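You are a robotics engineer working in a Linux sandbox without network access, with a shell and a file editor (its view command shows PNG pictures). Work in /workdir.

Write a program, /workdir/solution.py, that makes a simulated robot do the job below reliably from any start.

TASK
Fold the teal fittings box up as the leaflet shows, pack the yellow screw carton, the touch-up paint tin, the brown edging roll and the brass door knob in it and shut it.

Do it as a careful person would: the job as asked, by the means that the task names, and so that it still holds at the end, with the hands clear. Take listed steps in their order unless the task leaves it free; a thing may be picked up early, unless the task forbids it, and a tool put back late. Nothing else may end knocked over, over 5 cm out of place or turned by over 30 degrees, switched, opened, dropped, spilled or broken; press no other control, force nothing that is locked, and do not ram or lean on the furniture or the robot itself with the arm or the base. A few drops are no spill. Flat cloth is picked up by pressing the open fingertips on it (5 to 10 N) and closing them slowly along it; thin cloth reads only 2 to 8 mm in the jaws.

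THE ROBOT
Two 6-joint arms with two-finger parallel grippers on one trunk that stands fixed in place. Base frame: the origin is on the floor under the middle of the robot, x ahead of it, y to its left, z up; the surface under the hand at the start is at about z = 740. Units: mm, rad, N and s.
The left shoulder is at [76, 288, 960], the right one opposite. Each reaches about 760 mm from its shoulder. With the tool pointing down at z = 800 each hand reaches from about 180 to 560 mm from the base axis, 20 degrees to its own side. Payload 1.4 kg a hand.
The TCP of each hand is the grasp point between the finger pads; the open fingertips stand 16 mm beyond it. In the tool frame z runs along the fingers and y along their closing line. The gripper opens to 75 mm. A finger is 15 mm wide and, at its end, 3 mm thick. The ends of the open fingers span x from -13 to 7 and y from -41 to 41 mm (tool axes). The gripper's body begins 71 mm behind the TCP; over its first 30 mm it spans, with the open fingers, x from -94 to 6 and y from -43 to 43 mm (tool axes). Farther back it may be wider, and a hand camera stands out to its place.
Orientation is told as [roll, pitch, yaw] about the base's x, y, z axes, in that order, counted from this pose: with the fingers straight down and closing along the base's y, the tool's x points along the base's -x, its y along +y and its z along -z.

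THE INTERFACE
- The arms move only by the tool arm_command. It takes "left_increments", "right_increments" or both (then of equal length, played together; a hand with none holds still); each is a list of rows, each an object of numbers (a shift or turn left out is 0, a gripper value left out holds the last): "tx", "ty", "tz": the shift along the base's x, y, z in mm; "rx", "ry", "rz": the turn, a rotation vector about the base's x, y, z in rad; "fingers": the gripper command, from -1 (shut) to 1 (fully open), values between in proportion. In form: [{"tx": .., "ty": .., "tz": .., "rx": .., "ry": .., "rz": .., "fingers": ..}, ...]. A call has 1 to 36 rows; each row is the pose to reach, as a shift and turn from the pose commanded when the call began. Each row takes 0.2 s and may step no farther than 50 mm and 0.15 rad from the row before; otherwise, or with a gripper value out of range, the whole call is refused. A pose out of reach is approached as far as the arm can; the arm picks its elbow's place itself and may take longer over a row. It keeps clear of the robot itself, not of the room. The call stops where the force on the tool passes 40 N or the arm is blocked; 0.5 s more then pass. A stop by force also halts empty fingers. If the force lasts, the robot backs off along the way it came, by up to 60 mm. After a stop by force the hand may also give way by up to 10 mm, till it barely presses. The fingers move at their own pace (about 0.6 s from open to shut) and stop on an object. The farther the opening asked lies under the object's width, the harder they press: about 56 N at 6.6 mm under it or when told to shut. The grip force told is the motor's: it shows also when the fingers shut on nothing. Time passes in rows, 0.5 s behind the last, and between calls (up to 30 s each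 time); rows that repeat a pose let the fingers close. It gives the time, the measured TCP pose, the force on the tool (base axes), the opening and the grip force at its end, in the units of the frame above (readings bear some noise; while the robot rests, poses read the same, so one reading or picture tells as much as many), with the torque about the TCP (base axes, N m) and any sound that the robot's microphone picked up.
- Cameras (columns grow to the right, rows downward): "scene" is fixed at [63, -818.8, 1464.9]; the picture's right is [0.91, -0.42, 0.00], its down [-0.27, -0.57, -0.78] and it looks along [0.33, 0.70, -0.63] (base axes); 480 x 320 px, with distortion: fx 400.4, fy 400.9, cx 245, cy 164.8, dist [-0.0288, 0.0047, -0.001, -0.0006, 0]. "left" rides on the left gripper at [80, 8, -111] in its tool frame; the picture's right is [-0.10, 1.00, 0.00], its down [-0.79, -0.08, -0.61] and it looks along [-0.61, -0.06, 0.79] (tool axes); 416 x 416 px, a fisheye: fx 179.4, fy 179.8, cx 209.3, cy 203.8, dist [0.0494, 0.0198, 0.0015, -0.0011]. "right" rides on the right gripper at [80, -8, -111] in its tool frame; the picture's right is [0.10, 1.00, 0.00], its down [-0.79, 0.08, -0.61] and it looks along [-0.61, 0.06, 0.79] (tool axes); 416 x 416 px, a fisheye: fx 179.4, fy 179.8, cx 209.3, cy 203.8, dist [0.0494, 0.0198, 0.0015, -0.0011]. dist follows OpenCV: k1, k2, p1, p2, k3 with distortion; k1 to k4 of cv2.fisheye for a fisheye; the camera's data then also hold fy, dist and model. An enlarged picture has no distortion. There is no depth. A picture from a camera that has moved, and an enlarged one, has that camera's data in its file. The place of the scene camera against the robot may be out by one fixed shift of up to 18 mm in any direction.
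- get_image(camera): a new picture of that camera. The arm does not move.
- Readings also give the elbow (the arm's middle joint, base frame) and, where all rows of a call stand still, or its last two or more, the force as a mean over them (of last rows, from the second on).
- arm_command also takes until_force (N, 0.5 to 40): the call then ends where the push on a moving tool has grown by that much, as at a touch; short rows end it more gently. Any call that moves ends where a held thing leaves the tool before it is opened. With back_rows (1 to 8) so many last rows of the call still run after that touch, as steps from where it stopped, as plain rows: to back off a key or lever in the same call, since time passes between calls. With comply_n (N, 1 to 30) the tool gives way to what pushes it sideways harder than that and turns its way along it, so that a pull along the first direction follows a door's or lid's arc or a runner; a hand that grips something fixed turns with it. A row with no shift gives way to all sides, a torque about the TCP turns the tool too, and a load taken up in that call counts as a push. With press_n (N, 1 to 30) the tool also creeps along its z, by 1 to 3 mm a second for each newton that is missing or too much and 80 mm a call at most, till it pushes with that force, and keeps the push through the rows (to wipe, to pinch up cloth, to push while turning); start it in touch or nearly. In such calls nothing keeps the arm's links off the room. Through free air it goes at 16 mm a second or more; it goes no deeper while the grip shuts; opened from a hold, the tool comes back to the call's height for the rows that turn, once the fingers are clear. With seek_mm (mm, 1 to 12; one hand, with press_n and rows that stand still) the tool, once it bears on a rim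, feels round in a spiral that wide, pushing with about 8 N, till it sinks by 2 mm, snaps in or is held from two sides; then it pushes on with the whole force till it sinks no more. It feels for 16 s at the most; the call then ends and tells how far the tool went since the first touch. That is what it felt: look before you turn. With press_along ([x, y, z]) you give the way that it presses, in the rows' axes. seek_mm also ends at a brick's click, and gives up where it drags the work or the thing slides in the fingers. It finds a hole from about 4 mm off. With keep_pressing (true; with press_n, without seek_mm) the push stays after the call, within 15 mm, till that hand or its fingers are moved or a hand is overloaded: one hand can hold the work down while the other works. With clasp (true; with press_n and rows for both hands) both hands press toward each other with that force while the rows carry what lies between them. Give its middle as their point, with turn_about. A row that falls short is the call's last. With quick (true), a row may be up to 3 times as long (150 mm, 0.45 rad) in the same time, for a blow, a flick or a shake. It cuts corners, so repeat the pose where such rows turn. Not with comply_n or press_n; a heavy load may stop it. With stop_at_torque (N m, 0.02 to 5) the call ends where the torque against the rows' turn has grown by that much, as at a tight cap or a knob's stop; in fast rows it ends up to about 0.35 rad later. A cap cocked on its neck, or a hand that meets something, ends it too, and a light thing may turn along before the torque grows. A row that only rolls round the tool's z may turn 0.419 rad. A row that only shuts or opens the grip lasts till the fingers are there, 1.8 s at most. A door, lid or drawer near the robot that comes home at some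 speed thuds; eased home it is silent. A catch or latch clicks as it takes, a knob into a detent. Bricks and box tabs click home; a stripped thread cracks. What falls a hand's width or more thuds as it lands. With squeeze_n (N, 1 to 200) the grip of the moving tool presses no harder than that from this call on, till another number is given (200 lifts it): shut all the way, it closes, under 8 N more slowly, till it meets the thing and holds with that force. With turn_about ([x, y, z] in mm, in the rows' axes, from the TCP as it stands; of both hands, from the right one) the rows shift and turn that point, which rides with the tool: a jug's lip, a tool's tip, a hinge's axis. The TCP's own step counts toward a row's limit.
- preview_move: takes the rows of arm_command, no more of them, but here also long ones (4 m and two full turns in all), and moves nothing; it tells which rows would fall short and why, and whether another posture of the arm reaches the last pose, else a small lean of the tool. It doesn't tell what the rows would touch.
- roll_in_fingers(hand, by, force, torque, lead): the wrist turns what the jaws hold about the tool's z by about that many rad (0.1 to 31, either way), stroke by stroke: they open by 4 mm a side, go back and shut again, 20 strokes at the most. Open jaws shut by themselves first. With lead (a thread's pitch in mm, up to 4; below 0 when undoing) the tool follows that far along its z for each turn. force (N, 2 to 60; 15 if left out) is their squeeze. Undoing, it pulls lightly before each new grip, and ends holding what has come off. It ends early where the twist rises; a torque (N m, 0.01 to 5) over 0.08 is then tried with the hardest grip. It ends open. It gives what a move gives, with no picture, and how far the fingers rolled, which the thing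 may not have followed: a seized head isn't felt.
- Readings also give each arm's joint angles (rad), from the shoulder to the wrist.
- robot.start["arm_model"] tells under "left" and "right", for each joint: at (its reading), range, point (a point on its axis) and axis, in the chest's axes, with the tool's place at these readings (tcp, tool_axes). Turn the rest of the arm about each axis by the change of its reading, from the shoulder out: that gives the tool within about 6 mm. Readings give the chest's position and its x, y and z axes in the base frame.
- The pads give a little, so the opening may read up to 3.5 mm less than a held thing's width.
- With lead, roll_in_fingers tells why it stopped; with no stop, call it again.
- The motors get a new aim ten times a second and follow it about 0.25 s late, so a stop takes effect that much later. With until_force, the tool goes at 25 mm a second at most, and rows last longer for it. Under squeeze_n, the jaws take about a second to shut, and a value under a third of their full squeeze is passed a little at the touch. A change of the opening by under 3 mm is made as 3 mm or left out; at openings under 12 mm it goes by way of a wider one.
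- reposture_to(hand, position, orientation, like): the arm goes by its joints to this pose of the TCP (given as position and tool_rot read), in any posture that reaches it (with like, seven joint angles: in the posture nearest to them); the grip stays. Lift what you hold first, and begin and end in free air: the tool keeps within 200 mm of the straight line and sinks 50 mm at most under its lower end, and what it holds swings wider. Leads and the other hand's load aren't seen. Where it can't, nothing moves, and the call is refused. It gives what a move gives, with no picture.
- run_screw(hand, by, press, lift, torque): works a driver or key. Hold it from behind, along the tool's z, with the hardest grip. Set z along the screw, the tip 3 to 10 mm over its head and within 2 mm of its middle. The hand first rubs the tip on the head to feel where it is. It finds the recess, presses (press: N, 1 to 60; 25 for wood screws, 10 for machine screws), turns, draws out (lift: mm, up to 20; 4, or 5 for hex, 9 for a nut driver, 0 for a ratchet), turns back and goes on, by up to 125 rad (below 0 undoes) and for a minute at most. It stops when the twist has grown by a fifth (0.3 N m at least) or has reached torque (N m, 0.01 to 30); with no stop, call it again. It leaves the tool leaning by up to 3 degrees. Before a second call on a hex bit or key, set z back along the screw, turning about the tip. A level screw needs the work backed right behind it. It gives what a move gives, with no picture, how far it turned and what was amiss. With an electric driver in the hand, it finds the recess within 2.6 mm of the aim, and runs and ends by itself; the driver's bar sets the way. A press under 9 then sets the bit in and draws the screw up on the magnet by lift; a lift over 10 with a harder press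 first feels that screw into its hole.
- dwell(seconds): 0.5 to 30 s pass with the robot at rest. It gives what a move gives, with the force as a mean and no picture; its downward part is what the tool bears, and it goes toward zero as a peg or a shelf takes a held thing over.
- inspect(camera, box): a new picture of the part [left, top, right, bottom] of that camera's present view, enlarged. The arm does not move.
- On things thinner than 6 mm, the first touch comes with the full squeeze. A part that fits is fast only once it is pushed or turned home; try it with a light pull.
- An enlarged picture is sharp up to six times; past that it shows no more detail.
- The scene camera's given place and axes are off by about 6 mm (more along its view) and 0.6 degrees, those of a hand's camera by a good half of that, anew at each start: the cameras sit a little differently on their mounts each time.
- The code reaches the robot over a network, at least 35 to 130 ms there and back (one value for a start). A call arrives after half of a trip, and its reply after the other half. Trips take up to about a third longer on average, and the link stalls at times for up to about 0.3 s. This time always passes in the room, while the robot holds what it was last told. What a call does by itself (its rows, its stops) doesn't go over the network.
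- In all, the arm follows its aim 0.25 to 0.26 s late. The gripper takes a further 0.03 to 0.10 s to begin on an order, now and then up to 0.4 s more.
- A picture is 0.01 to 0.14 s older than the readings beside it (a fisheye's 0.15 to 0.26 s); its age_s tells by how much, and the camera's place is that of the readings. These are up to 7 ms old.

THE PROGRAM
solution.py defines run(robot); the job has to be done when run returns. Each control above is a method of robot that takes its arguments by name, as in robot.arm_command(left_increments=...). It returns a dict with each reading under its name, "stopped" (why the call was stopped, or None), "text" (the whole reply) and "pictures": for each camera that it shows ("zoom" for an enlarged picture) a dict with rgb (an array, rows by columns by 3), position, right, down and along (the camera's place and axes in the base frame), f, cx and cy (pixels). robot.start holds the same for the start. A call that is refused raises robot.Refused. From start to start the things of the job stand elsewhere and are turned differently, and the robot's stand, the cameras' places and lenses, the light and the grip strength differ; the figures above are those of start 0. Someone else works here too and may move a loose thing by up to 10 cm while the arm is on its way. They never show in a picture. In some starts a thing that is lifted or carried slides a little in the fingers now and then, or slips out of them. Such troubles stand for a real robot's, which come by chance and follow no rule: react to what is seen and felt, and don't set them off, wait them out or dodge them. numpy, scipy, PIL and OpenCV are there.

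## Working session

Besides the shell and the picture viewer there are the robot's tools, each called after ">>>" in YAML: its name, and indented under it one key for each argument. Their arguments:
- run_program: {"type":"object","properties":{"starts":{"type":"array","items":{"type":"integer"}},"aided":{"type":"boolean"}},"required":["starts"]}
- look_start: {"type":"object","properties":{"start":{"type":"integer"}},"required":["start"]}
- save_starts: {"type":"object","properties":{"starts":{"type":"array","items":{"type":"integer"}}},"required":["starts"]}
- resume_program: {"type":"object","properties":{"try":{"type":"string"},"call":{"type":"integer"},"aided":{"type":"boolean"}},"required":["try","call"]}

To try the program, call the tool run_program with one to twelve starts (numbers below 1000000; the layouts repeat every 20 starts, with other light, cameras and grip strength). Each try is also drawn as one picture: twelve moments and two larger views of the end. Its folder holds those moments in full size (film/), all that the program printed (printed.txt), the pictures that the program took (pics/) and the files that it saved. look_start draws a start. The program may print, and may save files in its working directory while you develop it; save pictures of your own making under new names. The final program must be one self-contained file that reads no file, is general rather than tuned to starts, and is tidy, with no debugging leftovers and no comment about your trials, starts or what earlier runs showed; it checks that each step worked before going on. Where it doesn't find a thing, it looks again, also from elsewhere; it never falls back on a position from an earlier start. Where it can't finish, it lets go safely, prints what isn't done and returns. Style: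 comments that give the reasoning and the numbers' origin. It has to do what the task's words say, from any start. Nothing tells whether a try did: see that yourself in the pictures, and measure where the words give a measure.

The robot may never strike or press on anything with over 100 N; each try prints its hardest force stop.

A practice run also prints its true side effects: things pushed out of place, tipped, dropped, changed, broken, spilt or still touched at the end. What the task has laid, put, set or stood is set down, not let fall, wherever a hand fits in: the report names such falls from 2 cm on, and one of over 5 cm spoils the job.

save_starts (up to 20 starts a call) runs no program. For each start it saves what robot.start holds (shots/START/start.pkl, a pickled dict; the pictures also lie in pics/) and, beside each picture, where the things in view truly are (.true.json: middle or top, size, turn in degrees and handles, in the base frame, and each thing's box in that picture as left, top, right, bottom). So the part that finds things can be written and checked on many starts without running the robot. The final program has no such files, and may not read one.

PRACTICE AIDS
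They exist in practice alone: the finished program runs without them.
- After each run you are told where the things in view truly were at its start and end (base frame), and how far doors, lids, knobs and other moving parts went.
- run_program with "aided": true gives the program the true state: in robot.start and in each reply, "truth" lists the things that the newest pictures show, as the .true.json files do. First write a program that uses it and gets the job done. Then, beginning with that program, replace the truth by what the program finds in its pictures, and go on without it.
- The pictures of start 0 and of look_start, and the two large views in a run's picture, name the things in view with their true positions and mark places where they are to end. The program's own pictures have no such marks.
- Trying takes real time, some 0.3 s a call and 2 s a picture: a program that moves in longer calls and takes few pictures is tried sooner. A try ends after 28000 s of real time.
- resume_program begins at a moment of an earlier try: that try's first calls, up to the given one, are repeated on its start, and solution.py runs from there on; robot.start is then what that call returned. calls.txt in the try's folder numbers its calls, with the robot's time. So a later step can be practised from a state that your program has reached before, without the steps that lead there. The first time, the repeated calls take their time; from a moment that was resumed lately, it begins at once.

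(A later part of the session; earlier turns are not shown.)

```bash
cd /workdir && cut -c1-170 runs/050_start0/full.txt | sed 's/<stepped//; s/<raise_panel//' | awk '($1>=722 && $1<=747) || $1>=795 || /--/ || /pinpoint/ || /see.*bring/'
```

```text
570 -- folding the left wing in None
583 -- folding the left wing in 1103.6
595 -- folding the left wing in 1120.2
609 -- folding the right wing in 1155.2
621 -- folding the right wing in 1170.2
634 -- folding the right wing in 1186.4
636 see hover<take_hold<bring OK 117,5 at 267,-125,40 by -0,0,0 err 11,1,1
642 see look<bring OK 468,17 at 259,0,38 by -1,0,1 err 9,0,1
654 -- folding the right wing in 1221.6
668 -- folding the flap in 1250.4
680 -- folding the flap in 1269.8
692 -- folding the flap in 1284.4
705 -- folding the flap in 1301.6
719 -- raising the back wall 1331.7
722 see hover<take_hold<hold_side OK 131,3 at 268,-5,39 by -0,0,0 err 9,1,1
723 take_hold<hold_side<raise_back r -0,-96,27 lag 0,3,-1 F -4,-0,2 w40.0 
724 grip_card<take_hold<hold_side r 0,-97,27 lag 1,3,-2 F -3,0,-0 w2.1 
725 travel<travel<hover l 225,96,56 lag -2,-1,-1 F 0,1,1 w29.7 
726 see hover<raise_back OK 174,1 at 266,-4,40 by -1,1,0 err 8,1,1
727 raise_back l 205,94,21 lag -2,1,5 F 3,-1,5 w29.5 
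728 grip_card<crease<raise_back l 204,93,20 lag -2,2,5 F 2,-0,4 w1.9 lid-0.0
729 crease<raise_back l 91,94,131 lag 2,2,-0 F 5,3,1 w2.1 lid13.7
731 crease<raise_back l 170,94,92 lag -3,2,1 F -3,2,0 w2.1 lid4.2
732 let_go<crease<raise_back l 165,98,151 lag -0,-1,2 F 0,0,-3 w75.0 bw28.0 lid-0.2
735 see look<raise_back OK 395,18 at 267,-6,40 by 1,-1,0 err 9,0,1 bw 28/28.0 lid 0/-0.2
735 -- packing the screw carton 1367.7
736 travel<travel<rest l 314,305,120 lag 1,1,-2 F -4,-0,-1 w75.0 
737 let_go<travel<hover r -16,-97,84 lag -1,1,-1 F 1,-0,-3 w75.0 
738 travel<travel<hover r -9,-95,64 lag -0,1,-1 F 1,0,1 w40.0 
739 see hover<take_hold<bring OK 121,2 at 267,-5,40 by -0,1,0 err 9,1,1
740 take_hold<bring<pack r -0,-97,27 lag -1,2,-1 F -5,1,3 w40.0 
741 grip_card<take_hold<bring r 0,-97,27 lag -1,2,-2 F -3,0,0 w2.1 
742 bring<pack r 95,-177,27 lag -3,2,-1 F -5,2,-0 w2.1 
745 see look<bring<pack OK 523,25 at 383,-11,45 by -2,-1,0 err 9,2,1 wt 74/84.3*
746 let_go<travel<rest r -14,-96,83 lag -2,2,-2 F -0,0,-2 w75.0 
747 travel<travel<rest r -350,-242,120 lag -1,-1,3 F 0,-2,-0 w75.0 
749 pinpoint pick<pack 338,400,20 off -2,1 0.83
761 -- packing the paint tin 1412.2
763 pinpoint pick<pack 439,422,0 off -3,1 0.92
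774 -- packing the edging roll 1436.1
777 pinpoint pick<pack 520,-399,0 off 0,1 0.37
789 -- packing the door knob 1463.0
791 pinpoint pick<pack 346,-399,0 off 2,1 0.79
795 travel<travel<hover r -24,-42,75 lag -4,3,-3 F -0,1,0 w30.4 
796 see hover<pack OK 116,3 at 384,-12,45 by 1,0,-0 err 10,2,1
797 travel<travel<put r -25,-41,75 lag -6,2,-6 F -2,1,-1 w30.4 
798 settle<put<pack r -25,-40,74 lag -2,0,-1 F -1,1,-3 w30.4 
799 settle<put<pack r -25,-40,74 lag 2,-0,0 F 3,0,-1 w30.4 
800 put<pack r -25,-42,13 lag 1,1,-0 F -0,0,1 w30.4 
801 put<pack r -25,-42,83 lag 3,0,3 F 0,1,-3 w75.0 
802 -- shutting the lid 1484.9
803 travel<travel<rest r -349,-243,120 lag -0,1,-2 F 2,6,0 w75.0 
804 travel<travel<hover l 260,29,70 lag -2,1,0 F -4,5,1 w0.0 
805 see hover<shut OK 154,0 at 383,-9,46 by -1,3,0 err 9,5,2
806 shut l 1,40,96 lag 5,-2,1 F 2,2,3 w0.0 bw90.5 lid16.4
807 travel<travel<hover r -110,-50,85 lag 0,2,2 F 3,-1,0 w0.0 bw90.5 lid16.5
808 see hover<shut NO 67,94 at 381,-11,53 by -1,-2,8 err 39,42,-1 lid 51/16.5*
809 shut l -6,40,83 lag 2,-0,-0 F 1,1,2 w0.0 bw90.5 lid15.7
809 shut r -91,-50,77 lag -3,3,-3 F -5,4,2 w0.0 bw90.5 lid15.7
810 settle<shut l -6,40,83 lag 0,-0,-1 F 2,-3,-1 w0.0 bw90.5 lid15.5
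811 settle<shut r -92,-52,77 lag -1,1,0 F 0,-1,-4 w0.0 bw90.5 lid15.5
812 shut r -59,-50,76 lag -1,-0,-2 F -3,2,0 w0.0 bw90.5 lid15.5
813 shut l -12,40,65 lag -0,-8,12 F 2,1,7 w0.0 bw90.5 lid15.6
813 shut r -63,-50,62 lag -0,1,-2 F 0,0,4 w0.0 bw90.5 lid15.6
813 TROUBLE shutting the lid the flap is caught on the wall
```

View /workdir/runs/050_start0/film.png

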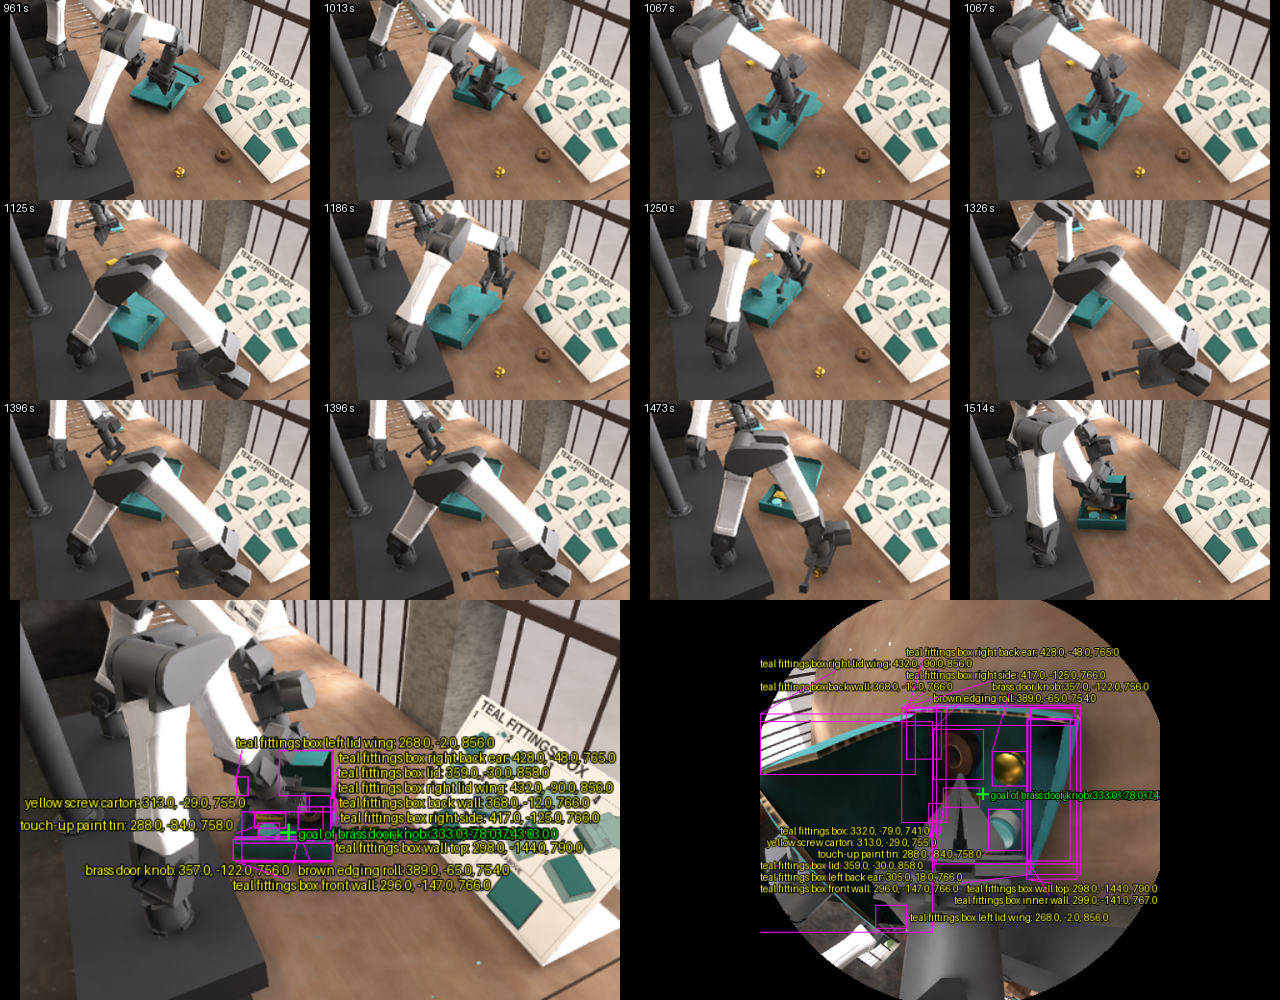

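```bash
cd /workdir && cut -c1-200 runs/037*/printed.txt | tail -22; echo; cut -c1-200 runs/038*/printed.txt | tail -22; cat dev/e9.py | tail -32
```

```text
360 holder r -69,-50,54 e -7,3,-6 F -3,-1,-2 w5 rbe86 bw6 lbe83 llw85 lf86
363 behind l 273,28,25 e -0,1,1 F -0,0,0 w0 lf86 lid8 llw85 rlw86 rbe86
364 60 l 182,31,141 e 7,-1,1 F -1,1,1 w0 lf86 lid30 llw85 rlw86 rbe86
365 90 l 96,34,172 e 5,-1,2 F -1,1,1 w0 lf86 lid40 llw85 rlw86 rbe86 lbe86
366 120 l 29,40,143 e 4,1,2 F -1,0,0 w0 lf86 lid42 llw85 rlw86 lbe89
367 150 l 2,40,96 e -1,1,6 F -0,0,-0 w0 lid57 llw87 lf86 rlw87 lbe90
([325.0, -96.0, 741.0], -45.0, 0)
370 160 l -5,40,82 e -1,0,6 F -0,-1,-2 w0 lid67 lf86 llw87 rlw87 lbe90 bw90 rbe90
371 167 l -9,40,71 e 3,0,16 F -2,-4,-8 w0 lid68 lf85 llw87 rlw87 lbe90 bw90 rbe90
([325.0, -96.0, 741.0], -45.0, 0)
373 173 l -11,40,62 e 4,0,24 F -3,-6,-13 w0 lid68 lf85 llw87 rlw87 lbe90 bw90 rbe90
375 holder off l -11,40,62 e 0,-0,9 F -1,-1,-3 w0 lid79 llw87 lf22 lbe90 bw90 rlw87 rbe90
376 pressed l -12,40,51 e -0,0,5 F -0,-0,-7 w0 lid88 llw88 lf8 lbe90 bw90 rlw88 rbe90
379 eased l -13,41,63 e 0,-0,2 F -0,1,0 w0 lid84 llw88 lf22 lbe90 bw90 rlw88 rbe90
381 free l -12,40,121 e 2,3,1 F -0,0,0 w0 lf22 lid63 llw87 lbe89 bw82 rlw87 rbe89

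373 21 l -7,40,83 e -0,1,-1 F -0,-0,-0 w0 lid72 llw87 lf86 rlw87 bw90
374 flap in r -59,-50,76 e -7,2,-6 F 1,0,-0 w0 lid72 lf99 llw87 rlw87
377 9 l -13,40,65 e 0,1,2 F -1,-0,-1 w0 lid82 lf96 llw88 rlw87
377  r -63,-50,62 e -6,4,-6 F -1,-1,3 w0 lid82 lf96 llw88 rlw87
379 off l -13,40,65 e -0,1,1 F -1,-0,-1 w0 lid82 llw87 lf96 bw90 rlw87
380 pressed l -14,40,51 e 0,1,-1 F -0,0,-6 w0 lid92 llw88 lf88 bw90 rlw88
382 eased l -14,40,63 e 0,3,-5 F -0,0,1 w0 lid92 llw88 lf88 bw90 rlw88
384 free l -14,40,141 e -1,2,-3 F -0,0,1 w0 lid92 llw88 lf88 bw90 rlw88
386 later l -14,40,141 e -2,1,-0 F -0,-0,0 w0 lid92 llw88 lf88 bw90 rlw88
def run(robot):
    try:
        g=begin(robot,'037_start10',367); g.quiet='ls rs lfe rfe fw wt iw lbe rbe'.split(); b=g.b; h='left'
        Rt=lean(b,-90,-8,-15)
        def at(eps): Rl,t=frame(b,'lid',dict(bw=90,lid=90-eps)); return Way(t+Rl@[215,40,0],Rt,0)
        R=g.aim('right')[1]; f=lambda u,z:Way(b.p(u,-50,z),R,0)
        g.move({'right':[Way(g.tip('right')[0],R),f(-95,60),f(-92,76)],h:at(21)},step=12); g.settle('right',1); g.settle(h,1); sh(g,h,21)
        g.move({'right':f(-59,76)},step=6); sh(g,'right','flap in'); snap(g,b.p(0,0,50),200)
        g.move({'right':f(-63,62),h:at(9)},step=3); sh(g,h,9); sh(g,'right')
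        g.move({'right':[f(-90,70),f(-110,110)]},step=15); away(g,'right'); sh(g,h,'off')
        e=at(0); g.move({h:[e,Way(e.p,e.R,None,-UP*6)]},step=5); sh(g,h,'pressed')
        g.move({h:[e,Way(e.p+UP*12,e.R)]},step=5); look(g); sh(g,h,'eased')
        g.move({h:[Way(e.p+UP*90,e.R)]},step=10); look(g); sh(g,h,'free'); g.call('dwell',seconds=20); look(g,'left'); sh(g,h,'later')
    finally: save()
```

```bash
cd /workdir && cut -c1-170 runs/050_start0/full.txt | sed 's/<stepped//; s/<raise_panel//' | awk '($1>=583 && $1<=609) || ($1>=654 && $1<=668) || ($1>=692 && $1<=719)' | grep -v "settle\|travel"
```

```text
583 see look OK 359,3 at 257,-121,38 by -2,-0,-1 err 10,-0,1 lw 21/20.9
583 -- folding the left wing in 1103.6
585 see hover<fold OK 117,0 at 259,-122,38 by 2,-1,0 err 12,-1,1
586 fold l 205,128,12 lag -3,4,-2 F 2,-1,4 w25.8 
588 fold l 205,114,12 lag 1,-0,-2 F -1,2,2 w25.8 lw20.9
589 grip_card<crease<fold l 205,110,22 lag 3,-7,5 F 0,-0,-3 w1.9 lw46.5
590 crease<fold l 205,90,29 lag 1,-5,2 F -2,6,2 w1.9 lw93.3
591 crease<fold l 205,107,24 lag 0,-4,-0 F -1,1,4 w1.9 lw54.3
592 let_go<crease<fold l 205,142,73 lag 1,-1,1 F 1,-2,-2 w75.0 lw46.4
595 see look OK 397,3 at 259,-126,38 by 0,-3,-0 err 10,0,1 lw 50/46.4
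595 -- folding the left wing in 1120.2
598 see hover<fold OK 117,1 at 260,-127,39 by 1,-1,1 err 11,-1,2
599 fold r 220,125,39 lag -4,0,-9 F 10,6,-4 w26.2 
601 fold r 221,103,16 lag 1,1,4 F 9,6,-2 w26.2 lw46.4
602 grip_card<crease<fold r 221,103,16 lag 2,0,4 F 3,3,-0 w1.9 lw50.2
603 crease<fold r 221,77,12 lag 2,-3,7 F -6,2,3 w1.9 lw142.5
605 crease<fold r 221,93,20 lag 2,-0,9 F -5,-2,0 w1.9 lw86.2
606 let_go<crease<fold r 196,95,74 lag 2,-0,5 F 8,2,-2 w74.7 lw84.9
609 see look OK 539,6 at 266,-125,40 by 6,2,1 err 10,1,2 lw 88/84.9
609 -- folding the right wing in 1155.2
654 see look OK 477,1 at 260,1,38 by 2,0,0 err 8,-0,1 rw 50/46.7
654 -- folding the right wing in 1221.6
656 see hover<fold OK 123,1 at 260,2,38 by -1,2,-0 err 8,1,1
657 fold r 189,-127,38 lag -1,2,-2 F -3,1,2 w25.6 
660 fold r 189,-104,15 lag 0,-1,-0 F 3,-3,1 w25.6 rw46.7
661 grip_card<crease<fold r 189,-104,15 lag 1,-0,0 F -0,-2,0 w2.1 rw49.8
662 crease<fold r 189,-77,12 lag 4,1,3 F -7,-3,5 w1.9 rw146.5
664 crease<fold r 189,-93,20 lag 4,1,0 F 0,1,-1 w1.9 rw88.2
665 let_go<crease<fold r 157,-94,70 lag 1,-1,-4 F 5,0,-3 w75.0 rw87.4
668 see look OK 453,6 at 263,5,38 by 4,3,0 err 9,0,1 wt 73/84.5* rw 89/87.4
668 -- folding the flap in 1250.4
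692 see look OK 422,0 at 261,3,38 by -4,-4,0 err 9,1,1 iw 85/94.7* flap 17/18.8
692 -- folding the flap in 1284.4
694 see hover<fold OK 131,0 at 261,2,39 by -1,-1,1 err 9,0,2
695 fold l 305,0,14 lag -3,-0,-3 F -3,2,2 w25.6 
698 fold l 291,0,14 lag 1,2,-2 F 6,-3,-1 w25.6 flap18.8
699 grip_card<crease<fold l 287,0,25 lag -3,-0,4 F 1,0,-0 w1.8 flap46.5
700 crease<fold l 265,0,32 lag -1,-1,2 F 4,-4,-2 w1.8 flap92.8
701 crease<fold l 285,0,26 lag 0,-1,2 F -8,4,0 w1.8 flap55.0
702 let_go<crease<fold l 315,32,68 lag -1,-0,-1 F -5,2,-2 w74.7 flap45.9
705 see look OK 476,0 at 264,0,38 by 3,-2,-0 err 9,1,1 flap 54/45.9*
705 -- folding the flap in 1301.6
707 see hover<fold OK 117,1 at 262,-3,39 by -1,-3,1 err 7,-2,2
708 fold l 300,0,34 lag -3,1,-6 F 9,-4,-2 w25.6 
711 fold l 281,0,11 lag 3,-2,3 F 9,-5,-4 w25.6 flap45.9
712 grip_card<crease<fold l 278,0,14 lag 3,-2,4 F 6,-2,-1 w1.9 flap50.0
713 crease<fold l 255,-0,10 lag -0,-3,3 F 0,0,3 w1.9 flap145.2
715 crease<fold l 269,0,17 lag 3,-5,6 F -5,4,1 w1.9 flap87.2
716 let_go<crease<fold l 270,32,68 lag 2,-3,6 F 1,-2,-2 w74.7 flap86.5
719 see look OK 403,4 at 268,-5,39 by 5,-3,-0 err 9,1,1 flap 91/86.5
719 -- raising the back wall 1331.7
```

```bash
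cd /workdir && wc -l src/*.py && cat src/build.sh
```

```text
  112 src/p1_base.py
  210 src/p2_arm.py
  131 src/p3_box.py
  303 src/p4_eyes.py
  193 src/p5_room.py
  218 src/p6_worker.py
  279 src/p7_moves.py
  537 src/p8_job.py
 1983 total
# sh src/build.sh            -> the final program;  sh src/build.sh "override=True" -> with the dev harness
cd /workdir; cat src/p*.py > solution.py; [ $# -gt 0 ] && { cat dev/devlog.py; echo "CFG.update(dict($1))"; } >> solution.py; python3 -m py_compile solution.py
```

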